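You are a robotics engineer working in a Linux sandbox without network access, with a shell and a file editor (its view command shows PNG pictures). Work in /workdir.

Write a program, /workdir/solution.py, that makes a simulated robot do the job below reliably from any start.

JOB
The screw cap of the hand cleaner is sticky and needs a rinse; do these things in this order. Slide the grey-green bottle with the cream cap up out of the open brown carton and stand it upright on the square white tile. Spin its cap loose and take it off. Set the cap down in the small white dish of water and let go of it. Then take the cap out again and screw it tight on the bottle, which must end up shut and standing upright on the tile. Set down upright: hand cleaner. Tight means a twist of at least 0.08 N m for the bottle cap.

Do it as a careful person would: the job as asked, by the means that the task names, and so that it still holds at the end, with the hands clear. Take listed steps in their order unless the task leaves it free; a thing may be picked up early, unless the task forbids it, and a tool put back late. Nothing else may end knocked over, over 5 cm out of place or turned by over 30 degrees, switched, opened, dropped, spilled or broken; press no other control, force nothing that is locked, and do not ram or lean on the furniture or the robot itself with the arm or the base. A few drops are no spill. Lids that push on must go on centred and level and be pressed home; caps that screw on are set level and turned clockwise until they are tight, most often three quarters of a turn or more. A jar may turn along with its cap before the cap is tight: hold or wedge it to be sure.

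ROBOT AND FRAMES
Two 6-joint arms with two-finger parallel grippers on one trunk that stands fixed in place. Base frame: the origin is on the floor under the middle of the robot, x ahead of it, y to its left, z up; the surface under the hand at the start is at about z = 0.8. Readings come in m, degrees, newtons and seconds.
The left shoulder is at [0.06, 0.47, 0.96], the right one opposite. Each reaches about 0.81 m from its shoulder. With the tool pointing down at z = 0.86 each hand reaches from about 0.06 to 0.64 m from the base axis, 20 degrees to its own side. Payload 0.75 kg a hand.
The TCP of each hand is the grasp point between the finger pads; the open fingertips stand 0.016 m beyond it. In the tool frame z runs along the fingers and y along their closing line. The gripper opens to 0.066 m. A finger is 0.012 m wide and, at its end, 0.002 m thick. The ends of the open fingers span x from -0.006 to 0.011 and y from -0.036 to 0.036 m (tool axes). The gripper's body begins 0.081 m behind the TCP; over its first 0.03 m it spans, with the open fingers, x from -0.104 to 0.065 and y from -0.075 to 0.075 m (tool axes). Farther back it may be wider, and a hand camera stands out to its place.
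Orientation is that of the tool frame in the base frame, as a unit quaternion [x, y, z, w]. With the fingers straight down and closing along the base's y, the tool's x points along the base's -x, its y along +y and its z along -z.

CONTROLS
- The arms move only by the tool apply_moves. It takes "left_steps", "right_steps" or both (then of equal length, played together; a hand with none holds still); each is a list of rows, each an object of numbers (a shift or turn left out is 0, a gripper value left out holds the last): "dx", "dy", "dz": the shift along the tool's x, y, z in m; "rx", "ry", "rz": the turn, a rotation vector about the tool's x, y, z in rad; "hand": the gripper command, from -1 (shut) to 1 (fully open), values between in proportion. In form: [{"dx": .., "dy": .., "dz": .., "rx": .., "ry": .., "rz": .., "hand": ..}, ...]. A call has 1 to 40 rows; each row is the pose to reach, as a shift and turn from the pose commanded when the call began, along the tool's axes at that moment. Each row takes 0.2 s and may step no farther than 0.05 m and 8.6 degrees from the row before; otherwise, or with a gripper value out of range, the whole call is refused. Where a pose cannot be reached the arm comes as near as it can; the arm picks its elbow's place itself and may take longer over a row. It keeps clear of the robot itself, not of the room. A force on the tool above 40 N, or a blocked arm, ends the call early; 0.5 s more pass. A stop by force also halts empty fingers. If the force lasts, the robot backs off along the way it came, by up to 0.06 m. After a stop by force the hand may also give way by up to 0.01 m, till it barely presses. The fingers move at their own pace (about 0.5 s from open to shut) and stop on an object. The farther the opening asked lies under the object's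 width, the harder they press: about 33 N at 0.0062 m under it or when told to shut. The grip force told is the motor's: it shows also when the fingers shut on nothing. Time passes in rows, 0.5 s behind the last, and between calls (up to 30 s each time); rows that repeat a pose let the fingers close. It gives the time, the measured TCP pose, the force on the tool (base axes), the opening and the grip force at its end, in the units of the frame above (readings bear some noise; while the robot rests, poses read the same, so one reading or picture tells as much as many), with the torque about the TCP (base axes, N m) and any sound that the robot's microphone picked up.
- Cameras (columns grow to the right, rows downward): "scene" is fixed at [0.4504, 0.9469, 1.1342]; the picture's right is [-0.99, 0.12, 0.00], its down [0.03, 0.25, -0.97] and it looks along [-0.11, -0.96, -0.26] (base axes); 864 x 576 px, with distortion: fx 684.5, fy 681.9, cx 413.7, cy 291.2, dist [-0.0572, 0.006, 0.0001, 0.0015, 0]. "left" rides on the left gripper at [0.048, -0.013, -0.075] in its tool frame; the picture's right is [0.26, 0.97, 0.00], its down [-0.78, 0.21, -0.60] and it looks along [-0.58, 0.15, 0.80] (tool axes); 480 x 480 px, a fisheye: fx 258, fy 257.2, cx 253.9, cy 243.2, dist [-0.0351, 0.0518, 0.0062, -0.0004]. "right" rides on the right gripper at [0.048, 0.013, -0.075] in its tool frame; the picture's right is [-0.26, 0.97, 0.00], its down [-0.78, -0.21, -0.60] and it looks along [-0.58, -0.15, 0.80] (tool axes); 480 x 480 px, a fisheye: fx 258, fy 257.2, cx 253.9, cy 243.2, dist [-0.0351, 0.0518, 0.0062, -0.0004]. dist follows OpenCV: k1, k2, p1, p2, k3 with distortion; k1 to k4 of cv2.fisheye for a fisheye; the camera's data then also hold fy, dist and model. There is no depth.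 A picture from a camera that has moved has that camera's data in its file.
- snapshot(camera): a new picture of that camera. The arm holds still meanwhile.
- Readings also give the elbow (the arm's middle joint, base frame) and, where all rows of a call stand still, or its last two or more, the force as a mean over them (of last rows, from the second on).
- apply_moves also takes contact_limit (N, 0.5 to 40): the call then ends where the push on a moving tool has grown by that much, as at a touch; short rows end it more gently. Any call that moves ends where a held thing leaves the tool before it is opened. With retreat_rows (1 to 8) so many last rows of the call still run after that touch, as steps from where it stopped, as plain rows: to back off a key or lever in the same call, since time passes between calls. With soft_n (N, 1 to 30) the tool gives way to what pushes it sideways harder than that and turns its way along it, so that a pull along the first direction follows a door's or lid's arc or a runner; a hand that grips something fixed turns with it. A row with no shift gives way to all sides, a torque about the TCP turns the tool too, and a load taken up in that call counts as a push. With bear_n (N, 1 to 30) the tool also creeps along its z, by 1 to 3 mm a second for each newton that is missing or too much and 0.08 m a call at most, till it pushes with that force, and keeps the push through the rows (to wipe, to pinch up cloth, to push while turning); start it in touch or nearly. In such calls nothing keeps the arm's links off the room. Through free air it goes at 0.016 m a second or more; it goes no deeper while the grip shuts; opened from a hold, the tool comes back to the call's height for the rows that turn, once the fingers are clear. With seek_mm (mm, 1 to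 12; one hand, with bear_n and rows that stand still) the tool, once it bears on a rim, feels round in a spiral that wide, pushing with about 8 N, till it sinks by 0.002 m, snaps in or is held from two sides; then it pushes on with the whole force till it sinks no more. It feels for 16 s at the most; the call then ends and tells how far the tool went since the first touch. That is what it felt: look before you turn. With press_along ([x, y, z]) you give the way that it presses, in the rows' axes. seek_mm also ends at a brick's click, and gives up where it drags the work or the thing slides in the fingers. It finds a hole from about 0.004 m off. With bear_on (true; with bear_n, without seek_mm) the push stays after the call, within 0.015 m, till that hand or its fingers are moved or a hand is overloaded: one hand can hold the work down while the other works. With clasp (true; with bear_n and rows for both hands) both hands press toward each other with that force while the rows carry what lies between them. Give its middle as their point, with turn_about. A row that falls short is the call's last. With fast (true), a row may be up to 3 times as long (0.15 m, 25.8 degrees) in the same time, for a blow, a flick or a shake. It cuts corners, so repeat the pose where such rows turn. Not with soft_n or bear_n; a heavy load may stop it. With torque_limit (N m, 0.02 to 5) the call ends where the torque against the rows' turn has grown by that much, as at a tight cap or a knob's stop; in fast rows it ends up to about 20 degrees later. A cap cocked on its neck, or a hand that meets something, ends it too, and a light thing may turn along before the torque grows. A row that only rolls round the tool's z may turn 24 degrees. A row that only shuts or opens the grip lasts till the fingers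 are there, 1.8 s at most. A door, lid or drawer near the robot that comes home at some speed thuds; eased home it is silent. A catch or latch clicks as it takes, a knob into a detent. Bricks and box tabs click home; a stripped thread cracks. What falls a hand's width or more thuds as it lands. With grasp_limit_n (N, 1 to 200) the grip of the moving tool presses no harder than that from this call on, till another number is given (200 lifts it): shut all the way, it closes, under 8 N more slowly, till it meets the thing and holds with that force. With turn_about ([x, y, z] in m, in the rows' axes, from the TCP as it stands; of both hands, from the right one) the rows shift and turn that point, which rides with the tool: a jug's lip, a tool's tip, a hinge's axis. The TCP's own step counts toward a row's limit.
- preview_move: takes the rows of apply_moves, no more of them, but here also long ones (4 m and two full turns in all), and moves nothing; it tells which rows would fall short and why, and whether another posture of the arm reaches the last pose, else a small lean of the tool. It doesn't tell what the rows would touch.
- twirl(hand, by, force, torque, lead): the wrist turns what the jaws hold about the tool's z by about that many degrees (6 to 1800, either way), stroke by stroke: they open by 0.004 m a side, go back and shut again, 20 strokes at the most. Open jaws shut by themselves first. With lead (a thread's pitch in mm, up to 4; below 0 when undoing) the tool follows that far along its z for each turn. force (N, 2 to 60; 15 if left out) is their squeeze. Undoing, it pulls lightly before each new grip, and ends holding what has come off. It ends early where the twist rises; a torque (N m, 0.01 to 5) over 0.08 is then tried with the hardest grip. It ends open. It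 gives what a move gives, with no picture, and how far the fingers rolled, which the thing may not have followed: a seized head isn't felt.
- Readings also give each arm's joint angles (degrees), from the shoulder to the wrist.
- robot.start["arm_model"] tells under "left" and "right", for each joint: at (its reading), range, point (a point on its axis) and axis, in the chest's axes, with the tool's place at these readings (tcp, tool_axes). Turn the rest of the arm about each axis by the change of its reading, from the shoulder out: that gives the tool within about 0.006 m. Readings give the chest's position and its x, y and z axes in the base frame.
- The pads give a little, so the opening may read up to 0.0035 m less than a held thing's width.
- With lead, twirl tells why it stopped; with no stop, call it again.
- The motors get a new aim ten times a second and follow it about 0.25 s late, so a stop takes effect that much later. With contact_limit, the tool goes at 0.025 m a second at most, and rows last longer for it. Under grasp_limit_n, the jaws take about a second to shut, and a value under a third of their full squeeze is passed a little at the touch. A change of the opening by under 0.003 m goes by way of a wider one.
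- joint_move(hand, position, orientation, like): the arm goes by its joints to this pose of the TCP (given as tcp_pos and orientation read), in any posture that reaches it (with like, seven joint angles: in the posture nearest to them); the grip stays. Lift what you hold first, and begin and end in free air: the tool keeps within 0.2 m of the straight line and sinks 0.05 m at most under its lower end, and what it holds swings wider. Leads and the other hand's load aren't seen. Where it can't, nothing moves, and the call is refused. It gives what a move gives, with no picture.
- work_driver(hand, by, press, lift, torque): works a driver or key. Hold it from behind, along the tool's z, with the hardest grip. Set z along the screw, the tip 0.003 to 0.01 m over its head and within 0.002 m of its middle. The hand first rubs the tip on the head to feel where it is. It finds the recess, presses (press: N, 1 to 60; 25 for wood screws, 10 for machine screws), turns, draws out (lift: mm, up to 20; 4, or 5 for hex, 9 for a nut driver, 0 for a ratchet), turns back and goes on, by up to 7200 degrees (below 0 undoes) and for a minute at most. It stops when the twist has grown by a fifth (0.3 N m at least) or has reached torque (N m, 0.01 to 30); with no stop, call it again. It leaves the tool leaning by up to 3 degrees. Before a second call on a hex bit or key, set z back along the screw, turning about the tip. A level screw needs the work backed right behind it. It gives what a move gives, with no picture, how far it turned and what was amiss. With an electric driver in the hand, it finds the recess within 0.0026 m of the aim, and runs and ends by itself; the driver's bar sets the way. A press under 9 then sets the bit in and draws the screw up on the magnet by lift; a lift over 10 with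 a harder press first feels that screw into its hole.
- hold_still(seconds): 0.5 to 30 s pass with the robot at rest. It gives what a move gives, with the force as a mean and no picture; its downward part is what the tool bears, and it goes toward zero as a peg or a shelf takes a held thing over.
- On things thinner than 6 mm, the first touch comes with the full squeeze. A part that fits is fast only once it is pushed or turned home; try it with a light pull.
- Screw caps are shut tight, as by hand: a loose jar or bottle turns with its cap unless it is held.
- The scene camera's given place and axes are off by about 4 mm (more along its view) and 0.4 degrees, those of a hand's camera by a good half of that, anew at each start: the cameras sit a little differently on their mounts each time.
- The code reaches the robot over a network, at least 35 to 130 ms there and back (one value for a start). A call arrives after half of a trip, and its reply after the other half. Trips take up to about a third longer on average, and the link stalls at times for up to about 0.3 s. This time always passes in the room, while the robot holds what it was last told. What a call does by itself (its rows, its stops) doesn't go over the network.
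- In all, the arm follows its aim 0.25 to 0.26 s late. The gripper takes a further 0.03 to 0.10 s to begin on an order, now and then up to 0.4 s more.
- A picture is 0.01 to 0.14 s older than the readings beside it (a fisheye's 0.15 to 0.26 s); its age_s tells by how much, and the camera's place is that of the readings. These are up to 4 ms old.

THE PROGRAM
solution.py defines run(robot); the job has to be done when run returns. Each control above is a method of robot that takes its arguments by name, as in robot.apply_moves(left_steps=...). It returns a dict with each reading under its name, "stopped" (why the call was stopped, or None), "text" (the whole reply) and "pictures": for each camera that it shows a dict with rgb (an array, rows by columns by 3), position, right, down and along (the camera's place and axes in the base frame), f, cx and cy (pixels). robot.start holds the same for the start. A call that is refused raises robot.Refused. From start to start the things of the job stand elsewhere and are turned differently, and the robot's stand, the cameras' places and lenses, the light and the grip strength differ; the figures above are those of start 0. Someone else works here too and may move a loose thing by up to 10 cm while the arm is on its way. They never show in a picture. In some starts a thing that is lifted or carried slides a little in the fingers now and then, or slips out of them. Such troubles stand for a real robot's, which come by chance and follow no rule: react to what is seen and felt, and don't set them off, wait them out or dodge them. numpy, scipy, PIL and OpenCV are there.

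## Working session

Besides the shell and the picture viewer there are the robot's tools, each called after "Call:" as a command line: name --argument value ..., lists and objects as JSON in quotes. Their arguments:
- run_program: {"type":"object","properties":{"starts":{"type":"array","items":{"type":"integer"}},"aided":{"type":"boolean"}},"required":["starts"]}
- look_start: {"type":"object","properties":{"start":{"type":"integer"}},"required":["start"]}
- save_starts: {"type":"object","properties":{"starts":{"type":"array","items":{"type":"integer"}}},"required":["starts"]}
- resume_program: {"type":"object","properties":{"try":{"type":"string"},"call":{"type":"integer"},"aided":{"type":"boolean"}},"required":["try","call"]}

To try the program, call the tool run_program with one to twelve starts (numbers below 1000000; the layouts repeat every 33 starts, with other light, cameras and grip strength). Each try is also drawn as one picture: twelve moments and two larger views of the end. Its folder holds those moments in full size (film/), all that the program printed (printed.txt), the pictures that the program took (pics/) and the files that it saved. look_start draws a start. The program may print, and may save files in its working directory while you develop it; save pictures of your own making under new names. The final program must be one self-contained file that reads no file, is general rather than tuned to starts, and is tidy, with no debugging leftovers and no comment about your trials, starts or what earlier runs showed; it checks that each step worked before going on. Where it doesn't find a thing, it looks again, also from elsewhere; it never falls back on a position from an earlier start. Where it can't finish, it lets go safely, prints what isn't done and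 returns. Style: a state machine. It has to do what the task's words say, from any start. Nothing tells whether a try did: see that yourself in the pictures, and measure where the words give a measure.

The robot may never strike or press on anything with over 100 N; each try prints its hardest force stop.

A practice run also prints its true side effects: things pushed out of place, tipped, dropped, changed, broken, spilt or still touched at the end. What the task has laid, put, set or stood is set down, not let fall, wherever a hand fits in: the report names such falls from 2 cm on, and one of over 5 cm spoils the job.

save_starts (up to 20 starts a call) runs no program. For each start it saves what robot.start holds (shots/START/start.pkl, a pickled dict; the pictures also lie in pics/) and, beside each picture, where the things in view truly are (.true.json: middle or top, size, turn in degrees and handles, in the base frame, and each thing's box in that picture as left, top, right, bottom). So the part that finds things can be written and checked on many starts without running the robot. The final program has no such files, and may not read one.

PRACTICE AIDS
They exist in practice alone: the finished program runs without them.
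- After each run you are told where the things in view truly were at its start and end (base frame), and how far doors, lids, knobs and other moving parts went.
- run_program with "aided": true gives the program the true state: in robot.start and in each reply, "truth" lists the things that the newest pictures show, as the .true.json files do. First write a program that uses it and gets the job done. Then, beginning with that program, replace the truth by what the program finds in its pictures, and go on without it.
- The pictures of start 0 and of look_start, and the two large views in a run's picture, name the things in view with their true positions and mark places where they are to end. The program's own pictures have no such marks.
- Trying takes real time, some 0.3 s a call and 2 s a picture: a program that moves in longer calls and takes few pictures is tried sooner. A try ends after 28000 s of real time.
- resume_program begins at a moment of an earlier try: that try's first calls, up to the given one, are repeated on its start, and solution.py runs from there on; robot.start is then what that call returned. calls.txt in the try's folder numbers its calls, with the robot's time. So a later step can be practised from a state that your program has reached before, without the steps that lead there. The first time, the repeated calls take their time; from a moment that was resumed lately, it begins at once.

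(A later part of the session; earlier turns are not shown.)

```bash
cd /workdir/dev && cat p3_job.py
```

```text
TABLE, TILE_TOP, CAP_IN_CARTON, CAP_OVER_FOOT, CAP_OVER_DISH_FOOT = 0.8, 0.806, 0.936, 0.132, 0.0115
WORK_AREA = (0.28, -0.28), (0.7, 0.56)
LOOKOUTS = [((0.36, 0.26, 1.1), -8, 18), ((0.34, 0.14, 1.1), -25, 18), ((0.33, 0.37, 1.06), 10, 12)]
WATCH_POSTS = [((0.28, -0.18, 1.15), 58, 35), ((0.3, -0.1, 1.2), 62, 25)]
SIDE_GRASP, TOP_GRASP = np.array([0.005, 0.0, 0.009]), np.array([0.0008, 0.0, 0.012])
OPEN, AJAR, NARROW, SHUT = 1.0, 0.15, -0.04, -1.0
LIFT, SWEEP = 0.105, 72
GRIPPER = np.array([(x, y, z) for xs, ys, zs in (((-0.027, 0, 0.027), (-0.05, 0.05), (-0.05,)),
                                                 ((-0.02, 0.02), (-0.075, -0.05, -0.025, 0.025, 0.05, 0.075), (-0.07, -0.095)),
                                                 ((0.04, 0.063), (-0.025, 0.0), (-0.07, -0.092)),
                                                 ((-0.06, -0.08, -0.1, -0.122), (-0.025, 0.025), (-0.09, -0.13)))
                    for x in xs for y in ys for z in zs])


class Job:
    """The state machine: each state is a method that returns the next one."""

    def __init__(self, robot):
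        self.link = Link(robot)
        self.arm, self.watcher = Arm(self.link, "left"), Arm(self.link, "right")
        self.mount, self.level = np.zeros(3), np.eye(3)
        self.load = None
        self.stood = self.opened = self.rinsed = self.shut = False

    # Seeing

    def view(self, arm=None):
        arm = arm or self.arm
        picture = Picture(self.link.snapshot(arm.side), self.mount if arm is self.arm else np.zeros(3))
        for side in (1, -1):
            picture.hide((FINGER + [0, arm.read("width") / 2, 0]) * [1, side, 1] @ arm.rot.T + arm.pos)
        return picture

    def calibrate(self):
        """Finds how the hand camera sits on its mount from where the fingers show in its picture."""
        picture, edges = Picture(self.link.snapshot("left")), FINGER_EDGES + [0, self.arm.read("width") / 2, 0]
        fingers = Wire(np.vstack([edges, edges * [1, -1, 1]]), 0.0015)
        pos, _, score = locate(picture, fingers, self.arm.pos, self.arm.rot, 0.0025, 0.05, 0.05, 900)
        if score > 0.6:
            self.mount = picture.axes @ (self.arm.pos - pos)
        say('mount', self.mount * 1000, score)  #dev

    def views(self, cameras):
        """Pictures by these cameras, from one place after another."""
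        for camera in cameras:
            if camera == "scene":
                yield Picture(self.link.snapshot(camera))
                continue
            arm, places = (self.arm, LOOKOUTS) if camera == "left" else (self.watcher, WATCH_POSTS)
            for place, heading, lean in places:
                if np.linalg.norm(arm.pos - place) > 0.02:
                    arm.travel(np.array(place), tool_axes(heading, lean), step=0.03)
                yield self.view(arm)

    def track(self, picture, shape, pos, rot, shift, tilt, least=0.45):
        pos, rot, score = locate(picture, shape, pos, rot, shift, tilt, draws=600 if np.max(shift) < 0.005 else 3000)
        DEV.fit(picture, shape, pos, rot, score)  #dev
        say('  see', DEV.fits[-1][1], score, 'at', pos * 1000, 'tilt', np.degrees(rotvec(align(UP, rot[:, 2])))[:2], 'in hand', self.in_hand(pos) * 1000, DEV.state())  #dev
        require(score > least, "lost sight of what the hand works on")
        return pos, rot

    def scan(self, picture, shape, height, least):
        fits = search(picture, shape, (*WORK_AREA[0], height), (*WORK_AREA[1], height), 45 * (shape is TILE))
        if shape is TILE:
            fits = [(pos, rot, score) for pos, rot, score in fits
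                    if picture.shade(0.7 * TILE.points @ rot.T + pos)[2] > max(120, 1.05 * picture.shade(1.25 * TILE.points @ rot.T + pos)[2])]
        if fits: DEV.fit(picture, shape, *fits[0]); say('  scan', DEV.fits[-1][1], np.array([f[2] * 10 for f in fits]), fits[0][0] * 1000, {k: t['centre'] for k, t in DEV.T.items() if k in ('tile', 'dish', 'cap')})  #dev
        return fits[0][:2] if fits and fits[0][2] > least else None

    def find(self, name, cameras, shape, height, least):
        for picture in self.views(cameras):
            found = self.scan(picture, shape, height, least)
            if found:
                return (*found, picture)
        raise Trouble(f"cannot find the {name}")

    def see_parts(self, shift=0.003):
        """Finds the cap and the bottle under it apart from one another; gives the cap's offset from its tight place."""
        picture = self.view()
        self.cap, rot = self.track(picture, CAP, self.cap, self.level, shift, 0.3, 0.35)
        picture.hide(CAP_HULL @ rot.T + self.cap)
        self.bottle, _ = self.track(picture, BODY, self.bottle, self.level, shift, 0.3, 0.35)
        say('  gap', (self.cap - self.bottle) @ self.level * 1000)  #dev
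        return (self.cap - self.bottle) @ self.level

    # Hand

    def in_hand(self, point):
        return self.arm.rot.T @ (point - self.arm.pos)

    def holding(self):
        return 0.018 < self.arm.read("width") < 0.028

    @property
    def up(self):
        return self.level[:, 2]

    @property
    def carried(self):
        return self.arm.pos + self.arm.rot @ self.held

    def over(self, cap, roll=0.0):
        """The most upright tool frame that reaches a grasp from above at this place; if rolled, through a whole stroke."""
        for lean in range(40):
            frame = self.level @ tool_axes(self.arm.azimuth(cap) + roll, lean)
            if self.arm.stretch(cap - frame @ TOP_GRASP, frame) < (LOADED_REACH if roll else REACH):
                break
        return frame

    def beside(self, cap):
        """A leaning tool frame that can lift the bottle from here, turned aside so that the wrist stays bent."""
        for lean in range(40, 79):
            frame = self.level @ tool_axes(self.arm.azimuth(cap) + 15, lean)
            if self.arm.stretch(cap + LIFT * self.up - frame @ SIDE_GRASP, frame) < LOADED_REACH - 0.01:
                break
        return frame

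    def cap_upright(self, place, roll):
        """The tool frame, rolled so far from the arm's heading, in which the held cap is upright."""
        down = tool_axes(0, 0)
        return spin(self.arm.azimuth(place) + roll) @ align(down @ self.held_axis, UP) @ down

    def centre_on_cap(self, frame):
        for _ in range(5):
            self.arm.settle(self.cap - frame @ TOP_GRASP, frame, tries=3, swing=8, grip=AJAR)
            gap = self.see_parts()
            if np.linalg.norm((self.in_hand(self.cap) - TOP_GRASP) * [1, 0.7, 0.6]) < 0.0014:
                break
        return gap

    def stroke(self, way, push):
        """Grips the cap, presses, twists and lets go; gives the twist that was left at the end."""
        arm = self.arm
        arm.anchor()
        start, frame = arm.pos, arm.rot
        centre = start + frame @ TOP_GRASP

        def at(degrees):
            swing = spin(way * degrees, self.up)
            return centre + swing @ (start - centre), swing @ frame

        arm.play([(*at(0), 0, push, SHUT)] * 3 + [(*at(0), share, push, SHUT) for share in (0.25, 0.5, 0.75, 1, 1, 1)])
        say('pressed', push, np.array(arm.read('wrist_force')), (arm.pos - start) * 1000, arm.read('width') * 1000)  #dev
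        stopped = self.link.reading["stopped"] or arm.play([(*at(min(a, SWEEP)), 1, push, SHUT) for a in range(8, SWEEP + 25, 8)])["stopped"]
        twist = way * float(arm.rot[:, 2] @ arm.read("ft_torque"))
        say('twisted', twist, np.array(arm.read('wrist_force')), (arm.pos - start) * 1000, arm.read('width') * 1000)  #dev
        if stopped:
            arm.lag[:] = 0
            arm.move(start, arm.rot)
            arm.grip(AJAR)
            return 0.0
        arm.play([(*at(SWEEP), share, push, SHUT) for share in (0.66, 0.33, 0)] + [(*at(SWEEP), 0, push, AJAR)] * 3)
        return twist

    # States

    def prepare(self):
        place, heading, lean = LOOKOUTS[0]
        self.arm.travel(np.array(place), tool_axes(heading, lean), step=0.03, grip=OPEN)
        self.calibrate()
        return self.find_bottle

    def find_bottle(self):
        self.bottle = self.find("bottle", ("scene", "left", "right"), BODY if self.opened else BOTTLE, CAP_IN_CARTON, 0.5)[0]
        self.bottle[2], self.level = CAP_IN_CARTON, np.eye(3)
        return self.face_bottle if self.stood else self.pick_bottle

    def pick_bottle(self):
        arm, rot = self.arm, np.eye(3)
        self.tile = self.find("tile", ("right", "left", "scene"), TILE, TILE_TOP, 0.6)[0]
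        for back, rise, shift, tilt in [(0.13, 0.02, 0.02, 3), (0.05, 0.005, 0.008, 2), (0.015, 0, 0.005, 1)] + [(0, 0, 0.004, 1)] * 4:
            frame = self.beside(self.bottle)
            goal = self.bottle - frame @ (SIDE_GRASP + [0, 0, back]) + rise * UP
            arm.travel(goal, frame, grip=OPEN)
            arm.settle(goal, frame, tries=1 if back else 3)
            self.bottle, rot = self.track(self.view(), BOTTLE, self.bottle, rot, shift, tilt)
            self.level = align(UP, rot[:, 2])
            if not back and np.linalg.norm((self.in_hand(self.bottle) - SIDE_GRASP) * [1, 0.5, 0.7]) < 0.002:
                break
        self.held = self.in_hand(self.bottle) * [1, 0, 1]
        arm.grip(SHUT)
        require(self.holding(), "the fingers missed the bottle")
        self.load = BOTTLE
        start, frame = arm.pos, arm.rot
        inward = unit((arm.shoulder - start) * [1, 1, 0]) * np.clip(arm.stretch(start + LIFT * self.up, frame) - LOADED_REACH, 0, 0.014)
        for rise, pull in ((0.035, 0.3), (LIFT, 1)):
            arm.move(start + rise * self.up + pull * inward, frame, step=0.012)
            say('lift', arm.read('width') * 1000, (arm.pos - start) * 1000)  #dev
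            require(self.holding(), "the bottle slipped out of the fingers")
        require((arm.pos - start) @ self.up > LIFT - 0.012, "the bottle did not come up")
        return self.stand_bottle

    def stand_bottle(self):
        arm = self.arm
        centre, rot = self.track(self.view(), BOTTLE, self.carried, self.level, 0.004, 2)
        self.held, upright = self.in_hand(centre), align(rot[:, 2], self.up) @ arm.rot
        outward = (self.tile - arm.shoulder) * [1, 1, 0]
        inset = -unit(outward) * np.clip(np.linalg.norm(outward) - 0.51, 0, 0.032)
        spot = np.r_[(self.tile + inset)[:2], self.bottle[2] + 0.002]
        frame = spin(arm.azimuth(spot) + 25 - arm.heading(upright)) @ upright
        arm.move(spot - frame @ self.held + LIFT * UP, frame, step=0.015)
        for rise in (0.05, 0.03, 0.03, 0.03):
            require(self.holding(), "the bottle slipped out of the fingers")
            arm.move(spot - frame @ self.held + rise * UP, frame, step=0.015)
            tile, rot, picture = self.find("tile", ("right", "scene"), TILE, TILE_TOP, 0.55)
            centre, _ = self.track(picture, WHOLE_BODY, self.carried + (tile - self.tile) * UP, align(UP, rot[:, 2]), 0.02, 2, 0.35)
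            miss = (tile + inset - centre) @ align(UP, rot[:, 2]) * [1, 1, 0]
            say('miss', miss * 1000, 'true', 'tile' in DEV.T and (np.subtract(DEV.T['tile']['centre'], DEV.T['bottle']['centre']) + inset) * 1000)  #dev
            spot[:2] = (self.carried + miss)[:2]
            if rise < 0.04 and np.linalg.norm(miss) < 0.012:
                break
        for rise in (0.012, 0.003, -0.003, -0.009, -0.015):
            before = arm.pos[2]
            arm.move(spot - frame @ self.held + rise * UP, frame, step=0.008)
            self.view(); say('down', rise, (self.carried - spot) * 1000, np.array(arm.read('wrist_force')), DEV.state())  #dev
            require(self.holding(), "the bottle slipped out of the fingers")
            if rise < 0 and before - arm.pos[2] < 0.003:
                break
        self.bottle = self.carried
        arm.grip(OPEN)
        self.load, self.stood = None, True
        arm.move(arm.pos - 0.06 * arm.rot[:, 2] + 0.03 * UP, arm.rot)
        return self.face_bottle

    def face_bottle(self):
        arm, rot = self.arm, np.eye(3)
        self.level = np.eye(3)
        for rise, shift, tilt in ((0.07, 0.015, 3), (0.03, 0.006, 2), (0.015, 0.004, 1)):
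            frame = self.over(self.bottle + rise * self.up)
            goal = self.bottle + rise * self.up - frame @ TOP_GRASP
            arm.travel(goal, frame)
            arm.settle(goal, frame, tries=1)
            picture = self.view()
            self.bottle, rot = self.track(picture, BOTTLE, self.bottle, rot, shift, tilt)
            self.level = align(UP, rot[:, 2])
            if rise == 0.07: picture.hide(BOTTLE_HULL @ rot.T + self.bottle); t = self.scan(picture, TILE, TILE_TOP, 0.4); t and say('on tile', (self.bottle - 0.132 * self.up - t[0]) @ t[1] * 1000, np.degrees(rotvec(align(UP, t[1][:, 2]))))  #dev
        self.cap = self.bottle.copy()
        return self.tighten if self.rinsed else self.unscrew

    def unscrew(self):
        arm, before, push = self.arm, 0.0, 9
        for _ in range(14):
            rise = self.centre_on_cap(self.over(self.bottle + 0.004 * UP, -SWEEP / 2))[2]
            push = min(push + 2, 19) if rise < 0.0009 else 4
            self.stroke(1, push)
            if rise > 0.0025 and before > 0.0015:
                break
            before = rise
        self.centre_on_cap(self.over(self.bottle + 0.016 * UP))
        self.held = self.in_hand(self.cap) * [1, 0, 1]
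        arm.grip(SHUT)
        start, self.held_axis = arm.pos, self.up @ arm.rot
        arm.move(start + 0.012 * self.up, arm.rot, step=0.005)
        self.cap = self.carried
        if self.see_parts(0.006)[2] < 0.007:
            arm.move(start, arm.rot, step=0.005)
            raise Trouble("the cap did not come off")
        self.load, self.opened, self.held = CAP, True, self.in_hand(self.cap)
        frame = self.over(self.bottle + 0.05 * UP)
        arm.move(self.bottle + 0.05 * UP - frame @ self.held, frame)
        return self.find_dish

    def find_dish(self):
        arm = self.arm
        self.dish = self.find("dish", ("left", "scene", "right"), DISH, TABLE, 0.66)[0]
        outward = unit((self.dish - arm.shoulder) * [1, 1, 0])
        self.porch = np.r_[(self.dish - 0.09 * outward)[:2], self.bottle[2] + 0.06]
        arm.travel(self.porch, arm.frame(self.dish, 30))
        picture = self.view()
        picture.hide(CAP_HULL @ arm.rot.T + self.carried)
        self.dish, rot = self.track(picture, DISH, self.dish, np.eye(3), 0.015, 2, 0.55)
        walls = picture.ground(picture.cabinet(), self.dish, rot[:, 2]) - self.dish
        walls = walls[np.abs(np.linalg.norm(walls, axis=1) - 0.14) < 0.1, :2]
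        swing = spin(arm.azimuth(self.dish) - arm.azimuth(self.bottle))
        self.dish_level = swing @ self.level @ swing.T
        self.porch = np.r_[(self.dish - 0.09 * outward)[:2], self.porch[2]]

        def frame(roll, tip):
            return spin(tip, np.cross(outward, UP)) @ self.cap_upright(self.dish, roll)

        def room(roll, tip):
            body = (GRIPPER - self.held) @ frame(roll, tip).T
            to_bottle = np.linalg.norm(body[:, :2] + (self.dish - self.bottle)[:2], axis=1).min() - 0.035
            to_walls = np.linalg.norm(body[:, None, :2] - walls, axis=2).min(initial=1)
            to_reach = 0.03 + 2 * (REACH - arm.stretch(self.dish + 0.085 * UP, frame(roll, tip)))
            slant = angle_between(-frame(roll, tip)[:, 2], UP)
            return min(0.03, to_bottle, to_walls, to_reach) - 2e-5 * abs(roll) - 3e-4 * tip - 1e-3 * max(slant - 12, 0)

        choice = max(((roll, tip) for roll in range(-160, 161, 5) for tip in (0, 4, 8, 12)), key=lambda option: room(*option))
        self.dish_frame = self.dish_level @ frame(*choice)
        say('room', choice, room(*choice) * 1000, len(walls), len(walls) and walls[np.linalg.norm(walls, axis=1).argmin()] * 1000, 'carton' in DEV.T and (np.add(DEV.T['carton']['centre'][:2], [0.07, 0.445]) - DEV.T['dish']['centre'][:2]) * 1000)  #dev
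        arm.travel(self.porch, self.dish_frame)
        return self.dip_cap

    def dip_cap(self):
        arm, frame, up = self.arm, self.dish_frame, self.dish_level[:, 2]
        depth = (CAP_OVER_DISH_FOOT + 0.011 * np.radians(angle_between(frame @ self.held_axis, up))) * up
        aside = 0.012 * (frame[:, 2] - (frame[:, 2] @ up) * up)
        for rise, shift in ((0.075, 0.012), (0.035, 0.005), (0.01, 0.004)):
            goal = self.dish + depth + aside + rise * up - frame @ self.held
            arm.move(goal, frame, step=0.012)
            arm.settle(goal, frame, tol=0.0015, tries=2)
            require(self.holding(), "the cap slipped out of the fingers")
            picture = self.view()
            picture.hide(CAP_HULL @ self.dish_level.T + self.carried)
            self.dish, _ = self.track(picture, DISH, self.dish, self.dish_level, shift, 0.7, 0.35)
        arm.move(self.dish + depth + aside - 0.001 * up - frame @ self.held, frame, step=0.004)
        self.cap = self.carried - ((self.carried - self.dish) @ up - CAP_OVER_DISH_FOOT) * up
        self.view(); say('dipped', (self.carried - self.dish) * 1000, np.array(arm.read('wrist_force')), DEV.state())  #dev
        arm.grip(NARROW)
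        self.load, self.rinsed = None, True
        arm.move(arm.pos + 0.04 * up, frame, step=0.008)
        return self.fetch_cap

    def fetch_cap(self):
        arm, frame, up = self.arm, self.dish_frame, self.dish_level[:, 2]
        for rise in (None, 0.015, 0, 0, 0):
            if rise is not None:
                arm.settle(self.cap + rise * up - frame @ TOP_GRASP, frame, tries=3)
            self.cap, _ = self.track(self.view(), CAP_TOP, self.cap, self.dish_level, np.array([0.004, 0.004, 0.0004]), 0.3, 0.35)
            if rise == 0 and np.linalg.norm((self.in_hand(self.cap) - TOP_GRASP) * [1, 0.5, 0.6]) < 0.0014:
                break
        self.held, self.held_axis = self.in_hand(self.cap) * [1, 0, 1], unit(up @ arm.rot * [1, 0, 1])
        arm.grip(SHUT)
        arm.move(arm.pos + 0.075 * up, frame, step=0.008)
        require(self.holding(), "the fingers missed the cap")
        self.load = CAP
        arm.move(self.porch, frame, step=0.012)
        return self.seat_cap

    def seat_cap(self):
        arm = self.arm
        frames = [self.level @ self.cap_upright(self.bottle, roll) for roll in (0, 50, -50, 100, -100, 150, -150)]
        frame = min(frames, key=lambda frame: max(arm.stretch(self.bottle + 0.028 * UP, frame), REACH))
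        high = self.over(self.bottle + 0.05 * UP)
        high = align(frame[:, 2], high[:, 2]) @ frame
        arm.travel(self.bottle + 0.05 * UP - high @ self.held, high)
        for rise, shift in [(0.026, 0.01), (0.018, 0.005)] + [(0.015, 0.003)] * 8:
            arm.settle(self.bottle + rise * self.up - frame @ self.held, frame, tol=0.0006, tries=3)
            require(self.holding(), "the cap slipped out of the fingers")
            picture = self.view()
            self.cap, rot = self.track(picture, CAP, self.carried, align(UP, arm.rot @ self.held_axis), 0.003, 0.5, 0.35)
            self.held = self.in_hand(self.cap)
            picture.hide(CAP_HULL @ rot.T + self.cap)
            self.bottle, _ = self.track(picture, BODY, self.bottle, self.level, shift, 0.3, 0.35)
            gap = (self.cap - self.bottle) @ self.level
            say('  gap', gap * 1000)  #dev
            if rise < 0.016 and np.hypot(*gap[:2]) < 0.0009:
                break
        arm.move(arm.pos + (0.002 - gap[2]) * self.up, arm.rot, step=0.003)
        self.cap = self.carried
        self.see_parts()
        arm.grip(AJAR)
        self.load, self.opened = None, False
        return self.tighten

    def tighten(self):
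        idle, tight, push = [], 0, 14
        for _ in range(14):
            rise = self.centre_on_cap(self.over(self.bottle + 0.004 * UP, SWEEP / 2))[2]
            twist = self.stroke(-1, 5 if rise > 0.0005 else push)
            if rise > 0.0009:
                idle.append(twist)
            elif rise <= 0.0005:
                tight += twist - np.median(idle or [0.05]) > 0.09
                push = min(push + 2, 20)
            if tight == 2:
                break
        require(tight == 2, "the cap did not get tight")
        self.shut = True
        self.arm.grip(OPEN)
        frame = self.over(self.bottle + 0.04 * UP)
        self.arm.move(self.bottle + 0.04 * self.up - frame @ TOP_GRASP, frame)
        self.see_parts()
        return None


def run(robot):
    job = Job(robot)
    DEV.truth(robot.start)  #dev
    state = job.prepare
    try:
        while state:
            say('==', state.__name__, job.link.reading['time'])  #dev
            state = state()
        print("done")
    except Exception as e:
        say(traceback.format_exc()); print('failed in', state.__name__, e); job.link.snapshot('scene'); job.link.snapshot('left'); say(DEV.state())  #dev
    DEV.save()  #dev
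```

```bash
cd /workdir/dev && cat t15.py util.py rv.py calls.py t13.py; ls ../runs | tail -30; ls ../shots | wc -l; ls ../shots/1 ../shots/1/pics
```

```text
from rv import *
import time
np.set_printoptions(suppress=True,precision=0,linewidth=200)
ims=[]
for run in sorted(glob.glob('/workdir/runs/01[456]*')):
    run=os.path.basename(run); log,fits=pickle.load(open(f'/workdir/runs/{run}/log.pkl','rb')); T={n:r['truth'] for n,name,r in log if 'truth' in r}
    names={n:name for n,name,r in log}; R={n:r for n,name,r in log}
    first=min(n for n in names if names[n]=='snap left')
    for n in sorted({f[0] for f in fits if f[1]=='TILE' and (names[f[0]]!='snap right' or f[0]<9)}|{first}|set(sorted({f[0] for f in fits if f[1]=='DISH'})[:2])):
        pic,F=restore(run,n,fits); out=[]; items=[]; bad=False
        if not F:
            r=R[n-1]; M=Rot.from_quat(r['left_orientation']).as_matrix()
            for side in (1,-1): pic.hide((FINGER+[0,r['left_width']/2,0])*[1,side,1]@M.T+r['left_tcp_pos'])
        t=T[n]; opened=np.linalg.norm(np.subtract(t['cap']['centre'],t['bottle']['centre']))>0.08
        t0=time.time()
        for name,sh,z in (('bottle',BODY if opened else BOTTLE,0.936),('tile',TILE,0.806),('dish',DISH,0.8)):
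            pos,rot,sc=search(pic,sh,(0.28,-0.28,z),(0.7,0.56)); true=np.array(t[name]['centre'] if name in t else [0,0,0])+[0,0,{'bottle':0.067,'tile':0,'dish':-0.013}[name]]
            ok=sc and np.linalg.norm(pos-true)<0.065
            out.append(f'{name} {sc:.2f}'+('  ' if ok else ' X'))
            if sc: items.append((sh,pos,rot))
            if name=='bottle' and sc>0.5: pic.hide(BOTTLE_HULL@rot.T+pos)
        print(run,n,names[n][5:],*out,f'{time.time()-t0:.0f}s',flush=True)
import pickle,glob,json,numpy as np,cv2
from scipy.spatial.transform import Rotation as Rot
def project(pic,P):
    P=np.asarray(P,float); A=np.array([pic['right'],pic['down'],pic['along']]); c=(P-pic['position'])@A.T
    x,y,z=c[...,0],c[...,1],c[...,2]; k=pic['dist']
    if pic['model']=='fisheye':
        r=np.hypot(x,y); t=np.arctan2(r,z); t2=t*t; td=t*(1+t2*(k[0]+t2*(k[1]+t2*(k[2]+t2*k[3])))); s=td/np.maximum(r,1e-9); u,v=x*s,y*s
    else:
        a,b=x/z,y/z; r2=a*a+b*b; g=1+r2*(k[0]+r2*(k[1]+r2*k[4])); u=a*g+2*k[2]*a*b+k[3]*(r2+2*a*a); v=b*g+k[2]*(r2+2*b*b)+2*k[3]*a*b
    return np.stack([u*pic['f']+pic['cx'],v*pic['fy']+pic['cy']],-1)
def tile_outline(t,n=20,z=0.806):
    a=np.radians(t['yaw']); R=np.array([[np.cos(a),-np.sin(a)],[np.sin(a),np.cos(a)]]); s=np.linspace(-1,1,n); o=np.ones(n)
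    q=np.vstack([np.c_[s,-o],np.c_[o,s],np.c_[-s,o],np.c_[-o,-s]])*0.075
    return np.c_[q@R.T+t['centre'][:2],np.full(len(q),z)]
def circle(c,r,z,n=40):
    a=np.linspace(0,2*np.pi,n); return np.c_[c[0]+r*np.cos(a),c[1]+r*np.sin(a),np.full(n,z)]
def dots(im,uv,col=(255,0,0),s=1):
    for u,v in uv:
        if np.isfinite(u) and abs(u)<5e3 and abs(v)<5e3: cv2.circle(im,(int(round((u+.5)*s-.5)),int(round((v+.5)*s-.5))),1,col,-1)
def grid(ims,n,path,w=None):
    ims=[cv2.resize(i,(w,int(w*i.shape[0]/i.shape[1])),interpolation=cv2.INTER_AREA) if w else i for i in ims]
    H=max(i.shape[0] for i in ims); W=max(i.shape[1] for i in ims)
    ims=[np.pad(i,((0,H-i.shape[0]),(0,W-i.shape[1]),(0,0))) for i in ims]
    while len(ims)%n: ims.append(np.zeros_like(ims[0]))
    cv2.imwrite(path,np.vstack([np.hstack(ims[i:i+n]) for i in range(0,len(ims),n)])[:,:,::-1],[cv2.IMWRITE_JPEG_QUALITY,90])
def thing(rep,name):
    for t in rep['truth']:
        if t['name']==name and 'centre' in t: return t
def lastrun(k=1): return sorted(glob.glob('/workdir/runs/*'))[-k]
import sys,os
from util import *
src=''.join(open(f'/workdir/dev/{f}').read() for f in ('p0_head.py','p1_vision.py')); exec(src)
def load(run,i):
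    D=glob.glob(f'/workdir/runs/{run}*')[0]; snaps=[int(l.split()[0]) for l in open(D+'/calls.txt') if 'snapshot' in l]
    f=[f for f in sorted(glob.glob(D+'/pics/*.png'),key=lambda f:int(os.path.basename(f).split('_')[0])) if '/000_' not in f][snaps.index(i)]; d=json.load(open(f[:-3]+'json')); d['rgb']=cv2.imread(f)[:,:,::-1].copy(); return d
def draw(pic,items,label='',zoom=1.3,W=480):
    uv=[pic.project(sh.outline((pic.eye-p)@R)[0]@R.T+p) for sh,p,R in items]
    if uv and zoom: a=np.vstack(uv); c=(a.min(0)+a.max(0))/2; size=int(max(np.ptp(a,axis=0).max()*zoom,140))
    else: c=np.array(pic.free.shape[::-1])/2; size=pic.free.shape[1]
    S=W/size; M=np.array([[S,0,W/2-S*c[0]],[0,S,W/2-S*c[1]]]); rgb=pic.data['rgb'].copy(); rgb[...,2]=np.where(pic.free==0,np.minimum(255,rgb[...,2].astype(int)+30),rgb[...,2])
    im=cv2.warpAffine(rgb,M,(W,W),flags=cv2.INTER_CUBIC)
    for u,col in zip(uv,[(255,0,0),(0,255,255),(255,0,255),(0,0,255)]):
        for q in u@M[:,:2].T+M[:,2]: cv2.circle(im,(int(round(q[0])),int(round(q[1]))),1,col,-1)
    cv2.putText(im,label,(5,20),0,0.6,(0,255,0),2); return im
def restore(run,n,fits):
    pic=Picture(load(run,n)); F=[f for f in fits if f[0]==n]
    if F: pic.eye=F[0][2]; pic.free=np.unpackbits(F[0][4]).reshape(pic.free.shape)
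    return pic,F
if __name__=='__main__':
    ims=[]
    for a in sys.argv[1:]:
        if '_' in a: run=a; log,fits=pickle.load(open(glob.glob(f'/workdir/runs/{run}*')[0]+'/log.pkl','rb')); continue
        n=int(a.rstrip('w')); pic,F=restore(run,n,fits)
        ims.append(draw(pic,[(globals()[f[1]],f[5],f[6]) for f in F if f[1]],f'{n} '+' '.join(f'{f[7]:.2f}' for f in F),0 if a[-1]=='w' else 1.3))
    grid(ims,4,'/workdir/v/a.jpg')
import pickle,json,glob,sys,numpy as np
exec(''.join(open(f'/workdir/dev/{f}').read() for f in ('p0_head.py','p1_vision.py','p2_arm.py')).replace('DEV.','#'))
np.set_printoptions(suppress=True,precision=1,linewidth=220)
class R: pass
r=R(); r.start=pickle.load(open(f'/workdir/shots/0/start.pkl','rb')); L=Link(r); arm=Arm(L,'left')
log=pickle.load(open(glob.glob(f'/workdir/runs/{sys.argv[1]}*')[0]+'/log.pkl','rb'))[0]
for n,name,rd in log:
    if int(sys.argv[2])<=n<=int(sys.argv[3]):
        if 'left_tcp_pos' in rd:
            L.reading=rd; print(n,f"t{rd['time']:.1f}",arm.pos*1000,f'str {arm.stretch(arm.pos,arm.rot):.3f} F',np.array(rd['left_wrist_force']).round(),'q',arm.joints,f"w{rd['left_width']*1000:.1f}",(rd['stopped'] or '')[:60])
        else: print(n,name,{k:(np.array(t['centre'])*1000).round().astype(int).tolist()+[t['tilt']] for k,t in rd['truth'].items() if k in sys.argv[4:]})
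import pickle,json,glob,numpy as np
exec(''.join(open(f'/workdir/dev/{f}').read() for f in ('p0_head.py','p1_vision.py','p2_arm.py')).replace('DEV.','#'))
np.set_printoptions(suppress=True,precision=1,linewidth=200)
class R: pass
r=R(); r.start=pickle.load(open(f'/workdir/shots/0/start.pkl','rb')); L=Link(r); arm=Arm(L,'left')
print(arm.points, np.linalg.norm(arm.points[2]-arm.points[1]), np.linalg.norm(arm.points[4]-arm.points[2]), r.start['arm_model']['left']['range'])
rows=[]
for f in sorted(glob.glob('/workdir/runs/01[345]*/log.pkl')):
    log=pickle.load(open(f,'rb')); log=log[0] if isinstance(log,tuple) else log
    for e in log:
        rd=e[-1]
        if isinstance(rd,dict) and 'left_tcp_pos' in rd:
            L.reading=rd; rows.append((arm.stretch(arm.pos,arm.rot),np.linalg.norm(rd['left_wrist_force']),bool(rd['stopped'])))
rows=np.array(rows)
for a in np.arange(0.40,0.61,0.01):
    m=(rows[:,0]>=a)&(rows[:,0]<a+0.01)
    if m.any(): print(f'{a:.2f} n{m.sum():4d} med {np.median(rows[m,1]):.0f} max {rows[m,1].max():.0f} stops {rows[m,2].sum():.0f}')
for n in range(33):
    T={}
    for f in glob.glob(f'/workdir/shots/{n}/pics/*.true.json'):
        d=json.load(open(f)); d=d if isinstance(d,list) else d.get('things',d.get('truth'))
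        for t in d:
            if 'centre' in t: T[t['name']]=np.array(t['centre'][:2])
    d=lambda k,s: np.linalg.norm(T[k]-[0.06,s*0.47])*1000 if k in T else 0
    print(n,'L',np.array([d('bottle cap',1),d('baking tile',1),d('mixing dish',1)]).round(),'R',np.array([d('bottle cap',-1),d('baking tile',-1)]).round())
003_start1
004_start1
005_start1
006_start30
007_start1
008_start1
009_start1
010_start1
011_start1
012_start30
013_start10
013_start30
014_start10
014_start30
015_start0
015_start10
015_start13
015_start30
016_start0
016_start10
016_start13
016_start14
016_start19
016_start21
016_start22
016_start30
33
../shots/1:
pics
start.pkl

../shots/1/pics:
000_left.json
000_left.png
000_left.true.json
000_right.json
000_right.png
000_right.true.json
000_scene.json
000_scene.png
000_scene.true.json
```

```bash
cd /workdir && cut -c1-230 runs/016_start0/out.txt | awk 'NR<=200' | grep -v 'see BODY' | cut -c1-200 | head -150
```

```text
[0] == prepare 0.0
[2] mount [-0.8 -0.9  3. ] 0.88
[2] == find_bottle 2.2
[3]   scan BOTTLE [7.3 7.3 6.8 3.3 3.3 3.3] [500.8 -49.8 930.6] {'cap': [0.495, -0.012, 0.936], 'tile': [0.411, 0.249, 0.803], 'dish': [0.513, 0.398, 0.813]}
[3] == pick_bottle 2.2
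[5]   scan TILE [9.5 9.5 9.5 9.5] [397.5 257.9 812.6] {'cap': [0.495, -0.012, 0.936], 'tile': [0.411, 0.249, 0.803], 'dish': [0.513, 0.398, 0.813]}
[8]   see BOTTLE 0.75 at [498.4 -13.9 940.2] tilt [ 0.3 -0.7] in hand [ 24.3  28.4 124. ] B[495 -12 869] y66 t0 C[495 -12 936] y66 t0
[11]   see BOTTLE 0.75 at [496.7 -13.6 936.6] tilt [ 0.6 -0.4] in hand [13.4 -0.9 62.6] B[495 -12 869] y66 t0 C[495 -12 936] y66 t0
[14]   see BOTTLE 0.75 at [495.9 -13.8 936.3] tilt [ 0.6 -0.3] in hand [ 9.5  0.9 21.9] B[495 -12 869] y66 t0 C[495 -12 936] y66 t0
[17]   see BOTTLE 0.73 at [495.5 -13.9 936.2] tilt [ 0.6 -0.4] in hand [ 3.9 -0.2  8. ] B[495 -12 869] y66 t0 C[495 -12 936] y66 t0
[19] lift 23.8 [ 0.   1.2 21.7]
[20] lift 23.8 [ -1.7  -1.1 106.1]
[20] == stand_bottle 32.7
[21]   see BOTTLE 0.74 at [ 494.6  -15.3 1042.9] tilt [ 0.2 -0.9] in hand [ 2.7 -0.1  8.3] B[494 -15 976] y66 t0 C[ 494  -15 1043] y66 t0
[24]   scan TILE [9.4 9.4 9.3 9.3] [397.9 258.5 812.9] {'cap': [0.394, 0.26, 0.994], 'tile': [0.411, 0.249, 0.803], 'dish': [0.513, 0.398, 0.813]}
[24]   see WHOLE_BODY 0.4 at [ 428.8  266.8 1044.3] tilt [ 0.4 -1.2] in hand [-51.9  11.4   3. ] B[394 259 927] y93 t1 C[394 260 994] y93 t1
[24] miss [-35.8  -9.8  -0. ] true [  17.  -10. -124.]
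[26]   scan TILE [6.5 6.5] [398.  258.7 812.8] {'cap': [0.359, 0.252, 0.964], 'tile': [0.411, 0.249, 0.803], 'dish': [0.513, 0.398, 0.813]}
[26]   see WHOLE_BODY 0.72 at [345.7 276.2 958.2] tilt [ 1.3 -0.4] in hand [24.1 23.3 -1.1] B[357 253 897] y93 t2 C[359 252 964] y93 t2
[26] miss [ 49.  -18.6  -0. ] true [ 54.  -4. -94.]
[28]   scan TILE [7.9 7.9 7.9] [398.1 258.9 812.6] {'cap': [0.406, 0.236, 0.961], 'tile': [0.411, 0.249, 0.803], 'dish': [0.513, 0.398, 0.813]}
[28]   see WHOLE_BODY 0.8 at [391.3 257.3 941.2] tilt [ 0.6 -1.6] in hand [34.5 19.7  7.3] B[404 238 894] y93 t2 C[406 236 961] y93 t2
[28] miss [ 3.9  0.3 -0. ] true [  7.  11. -91.]
[30] down 0.01 [ 1.9 -2.6 14.8] [ 0.2 -2.4  4.1] B[410 235 882] y93 t1 C[411 235 949] y93 t1
[32] down 0.0 [ 1.2 -1.1  4.4] [ 1.  -3.4  5.8] B[409 237 872] y93 t1 C[410 237 939] y93 t1
[34] down -0.0 [ 0.7 -1.6  4.1] [-2.6 -1.7 11.6] B[409 237 871] y93 t1 C[410 236 938] y93 t1
[36] == face_bottle 57.2
[39]   see BOTTLE 0.88 at [409.3 239.9 935.8] tilt [1.3 0.3] in hand [ 7.   3.8 89.2] B[408 237 871] y93 t0 C[408 237 938] y93 t0
[39]   scan TILE [6.4 5.1 4.9 4.1] [411.6 255.5 805.5] {'cap': [0.408, 0.237, 0.938], 'tile': [0.411, 0.249, 0.803], 'dish': [0.513, 0.398, 0.813]}
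[39] on tile [ -4.6 -12.2  -1.6] [0.4 0.  0. ]
[42]   see BOTTLE 0.82 at [409.2 238.5 936.4] tilt [1.5 0.3] in hand [ 1.2 -1.7 41. ] B[408 237 871] y93 t0 C[408 237 938] y93 t0
[45]   see BOTTLE 0.78 at [409.1 238.1 936.9] tilt [1.3 0.2] in hand [-0.4 -0.4 24.1] B[408 237 871] y93 t0 C[408 237 938] y93 t0
[45] == unscrew 70.0
[49]   see CAP 0.74 at [409.  237.5 936.7] tilt [1.3 0.2] in hand [ 0.3 -0.6 12. ] B[408 237 871] y93 t0 C[408 237 938] y93 t0
[49]   gap [ 0.1 -0.2 -0.2]
[50] pressed 11 [ 0.4 -1.8 21. ] [0.3 0.1 0.3] 23.0
[51] twisted 0.09 [ 5.4 -3.9 23.6] [0.9 0.6 0.4] 23.0
[56]   see CAP 0.79 at [409.3 237.4 937.2] tilt [1.4 0.2] in hand [-0.3  0.2 11.8] B[408 237 871] y93 t0 C[408 237 939] y165 t0
[56]   gap [-0.  -0.1  0.4]
[57] pressed 13 [ 8.7 -6.6 27.2] [ 0.2  0.3 -0.1] 23.8
[58] twisted 0.03 [ 2.  -3.1 22.5] [0.5 0.4 0.5] 23.8
[62]   see CAP 0.77 at [408.5 237.6 938. ] tilt [1.3 0.2] in hand [ 0.9 -0.5 10.3] B[408 237 871] y94 t0 C[408 237 939] y-123 t0
[62]   gap [ 0.  -0.2  0.9]
[63] pressed 4 [-1.8  0.8 13. ] [-0.3  0.3  0.1] 23.8
[64] twisted 0.05 [ 1.4 -1.2 15.5] [0.7 0.8 0.8] 23.8
[69]   see CAP 0.73 at [407.9 237.2 938.3] tilt [1.3 0.2] in hand [-0.  -0.5 11.6] B[407 237 871] y94 t0 C[407 237 940] y-52 t0
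[69]   gap [ 0.  -0.2  1.4]
[70] pressed 4 [ 5.1 -4.9 16.7] [ 1.   0.6 -0.2] 23.0
[71] twisted 0.09 [-2.4  1.1 10.9] [0.9 0.6 0.4] 23.0
[76]   see CAP 0.75 at [408.8 237.6 939. ] tilt [1.3 0.2] in hand [ 1.1  0.8 12.1] B[408 237 871] y95 t0 C[408 237 940] y20 t0
[76]   gap [ 0.1 -0.2  2.2]
[77] pressed 4 [-4.7  2.8  8. ] [ 0.4 -0.1  0. ] 24.1
[78] twisted 0.1 [ 1.2 -0.5 14.7] [1.9 0.9 0.5] 24.1
[83]   see CAP 0.76 at [407.9 237.4 939.7] tilt [1.3 0.2] in hand [ 0.4 -1.6 12.1] B[408 236 871] y95 t0 C[408 236 941] y91 t0
[83]   gap [-0.  -0.   3.2]
[84] pressed 4 [ 2.  -3.2 15.7] [-0.3  0.  -0.3] 23.0
[85] twisted 0.07 [-3.1  1.4 10.8] [-0.3  0.1 -0.2] 23.0
[90]   see CAP 0.75 at [408.8 237.8 939.6] tilt [1.3 0.2] in hand [ 1.2  1.  12.4] B[408 237 871] y95 t0 C[408 237 941] y164 t0
[90]   gap [-0.  -0.3  2.8]
[93]   see CAP 0.71 at [407.9 237.  949.7] tilt [1.3 0.2] in hand [ 1.5  0.  12. ] B[408 236 871] y95 t0 C[407 236 951] y163 t1
[93]   gap [-0.5 -0.3 12.9]
[94] == find_dish 162.3
[96]   scan DISH [8.6 8.6 5.  5.  4.8 4.7] [512.4 405.9 805.9] {'cap': [0.36, 0.257, 1.097], 'tile': [0.411, 0.249, 0.803], 'dish': [0.513, 0.398, 0.813]}
[98]   see DISH 0.9 at [510.  400.5 798.9] tilt [ 0.4 -0.6] in hand [ 23.   -8.  217.2] B[408 236 871] y95 t0 C[425 421 989] y-168 t32
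[98] room (-110, 4) 24.02 771 [55.9 26.6] [57. 27.]
[100] == dip_cap 176.2
[104]   see DISH 0.85 at [510.9 400.3 798.8] tilt [1.1 0.7] in hand [-2.3 -7.  99.3] B[408 236 871] y95 t0 C[513 398 888] y78 t5
[106]   see DISH 0.8 at [511.4 399.4 796.6] tilt [0.9 0.9] in hand [-0.4 -3.5 62.1] B[408 236 871] y95 t0 C[512 398 849] y78 t5
[108]   see DISH 0.66 at [512.2 399.  797.7] tilt [1.1 0.6] in hand [-0.4 -0.6 31.8] B[408 236 871] y95 t0 C[512 400 820] y78 t5
[110] dipped [ 1.1  0.8 12.3] [-0.3  1.5  9.5] B[408 236 871] y95 t0 C[513 400 812] y78 t5
[112] == fetch_cap 194.0
[113]   see CAP_TOP 0.86 at [510.8 401.5 809.2] tilt [1.1 0.8] in hand [ 2.8 -3.1 48.5] B[408 236 871] y95 t0 C[512 401 811] y80 t0
[117]   see CAP_TOP 0.68 at [510.8 400.8 809.2] tilt [1.1 0.8] in hand [ 2.3  2.1 24.4] B[408 236 871] y95 t0 C[512 401 811] y80 t0
[120]   see CAP_TOP 0.68 at [510.9 400.3 809.1] tilt [1.1 0.8] in hand [-0.4  0.3 11.4] B[408 236 871] y95 t0 C[512 401 812] y80 t0
[123] == seat_cap 210.3
[128]   !!MOVED dish [0.512, 0.4, 0.813] [0.515, 0.398, 0.813]
[128]   see CAP 0.67 at [407.7 237.5 961.6] tilt [1.4 0.6] in hand [ 0.8  0.1 11.6] B[408 236 871] y95 t0 C[406 236 963] y164 t4
[128]   gap [-0.9  0.1 25. ]
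[131]   see CAP 0.67 at [408.6 237.4 954.4] tilt [1.3 0.2] in hand [ 0.8  0.3 11.4] B[408 236 871] y95 t0 C[407 236 956] y164 t4
[131]   gap [ 0.2  0.  17.6]
[135]   see CAP 0.69 at [407.9 237.7 950. ] tilt [1.1 0.4] in hand [ 0.7  0.1 12. ] B[408 236 871] y95 t0 C[407 236 952] y164 t4
[135]   gap [-0.5  0.3 13.3]
[137]   see CAP 0.72 at [407.9 237.7 939.6] tilt [1.3 0.2] in hand [ 0.9 -0.1 11.5] B[406 235 871] y94 t1 C[407 237 941] y164 t2
[137]   gap [0.7 0.7 2.5]
[138] == tighten 232.0
[142]   see CAP 0.76 at [406.2 236.2 939.4] tilt [1.3 0.2] in hand [ 1.9 -2.2 12.3] B[405 234 871] y94 t0 C[405 234 941] y164 t0
[142]   gap [0.  0.1 2.8]
[144]   see CAP 0.74 at [406.2 236.2 939.3] tilt [1.3 0.2] in hand [ 0.9 -0.4 13.4] B[405 234 871] y94 t0 C[405 234 941] y164 t0
[144]   gap [0.2 0.2 2.5]
[145] pressed 5 [ 0.5 -1.5  9.3] [ 0.3 -1.4 -0.1] 23.0
[146] twisted -0.01 [ 8.7 -5.9 14.3] [-0.4 -2.7 -0.8] 23.0
[150]   see CAP 0.74 at [406.6 235.3 938.8] tilt [1.3 0.2] in hand [ 1.3 -0.4 12.8] B[405 234 871] y94 t0 C[405 234 940] y93 t0
[150]   gap [0.1 0.1 2.2]
[151] pressed 5 [ 7.6 -4.4 15.2] [-0.2 -0.1 -0.7] 24.1
[152] twisted -0.01 [-1.7  0.8  9.7] [-1.1 -0.8 -1.3] 24.1
[156]   see CAP 0.73 at [406.1 236.3 938.1] tilt [1.3 0.2] in hand [ 1.   1.5 12.9] B[405 235 871] y93 t0 C[405 235 940] y21 t0
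[156]   gap [0.2 0.2 1.4]
[157] pressed 5 [ 3.8 -4.  15.1] [0.7 1.1 0. ] 23.0
[158] twisted -0.03 [-0.4 -0.3 10.9] [-0.1 -0.1 -0.6] 23.0
[162]   see CAP 0.75 at [406.1 236.7 937.7] tilt [1.3 0.2] in hand [ 0.5  0.2 12.6] B[405 235 871] y93 t0 C[405 235 939] y-52 t0
[162]   gap [0.1 0.1 0.9]
[163] pressed 5 [ 6.8 -5.3 14.8] [-0.1 -0.2 -0.2] 23.8
[164] twisted 0.02 [-0.6  0.   9.7] [-0.7 -0.7 -0.9] 23.8
[168]   see CAP 0.73 at [405.6 236.7 937.3] tilt [1.3 0.2] in hand [ 0.8 -0.4 11.8] B[405 235 871] y92 t0 C[405 235 939] y-124 t0
[168]   gap [0.1 0.1 0.4]
[169] pressed 14 [-0.2 -0.2 17.9] [-0.4 -0.9 -0.2] 23.8
[170] twisted 0.17 [11.9 -8.6 25.2] [-0.6 -1.8 -0.8] 23.8
[175]   see CAP 0.71 at [405.2 236.6 936.4] tilt [1.3 0.2] in hand [ 0.5 -0.6 13.3] B[404 235 871] y91 t0 C[404 235 938] y166 t0
[175]   gap [ 0.1  0.1 -0.4]
[176] pressed 16 [ 8.9 -5.6 29.1] [ 0.3 -0.7 -0.6] 23.0
[177] twisted 0.3 [-4.4  2.4 20.6] [-0.5 -1.1 -1.2] 23.0
[181]   see CAP 0.86 at [404.8 237.7 936.7] tilt [1.3 0.2] in hand [ 2.   0.2 53.9] B[404 235 871] y26 t0 C[404 235 938] y96 t0
[181]   gap [-0.1 -0.   0.5]
```

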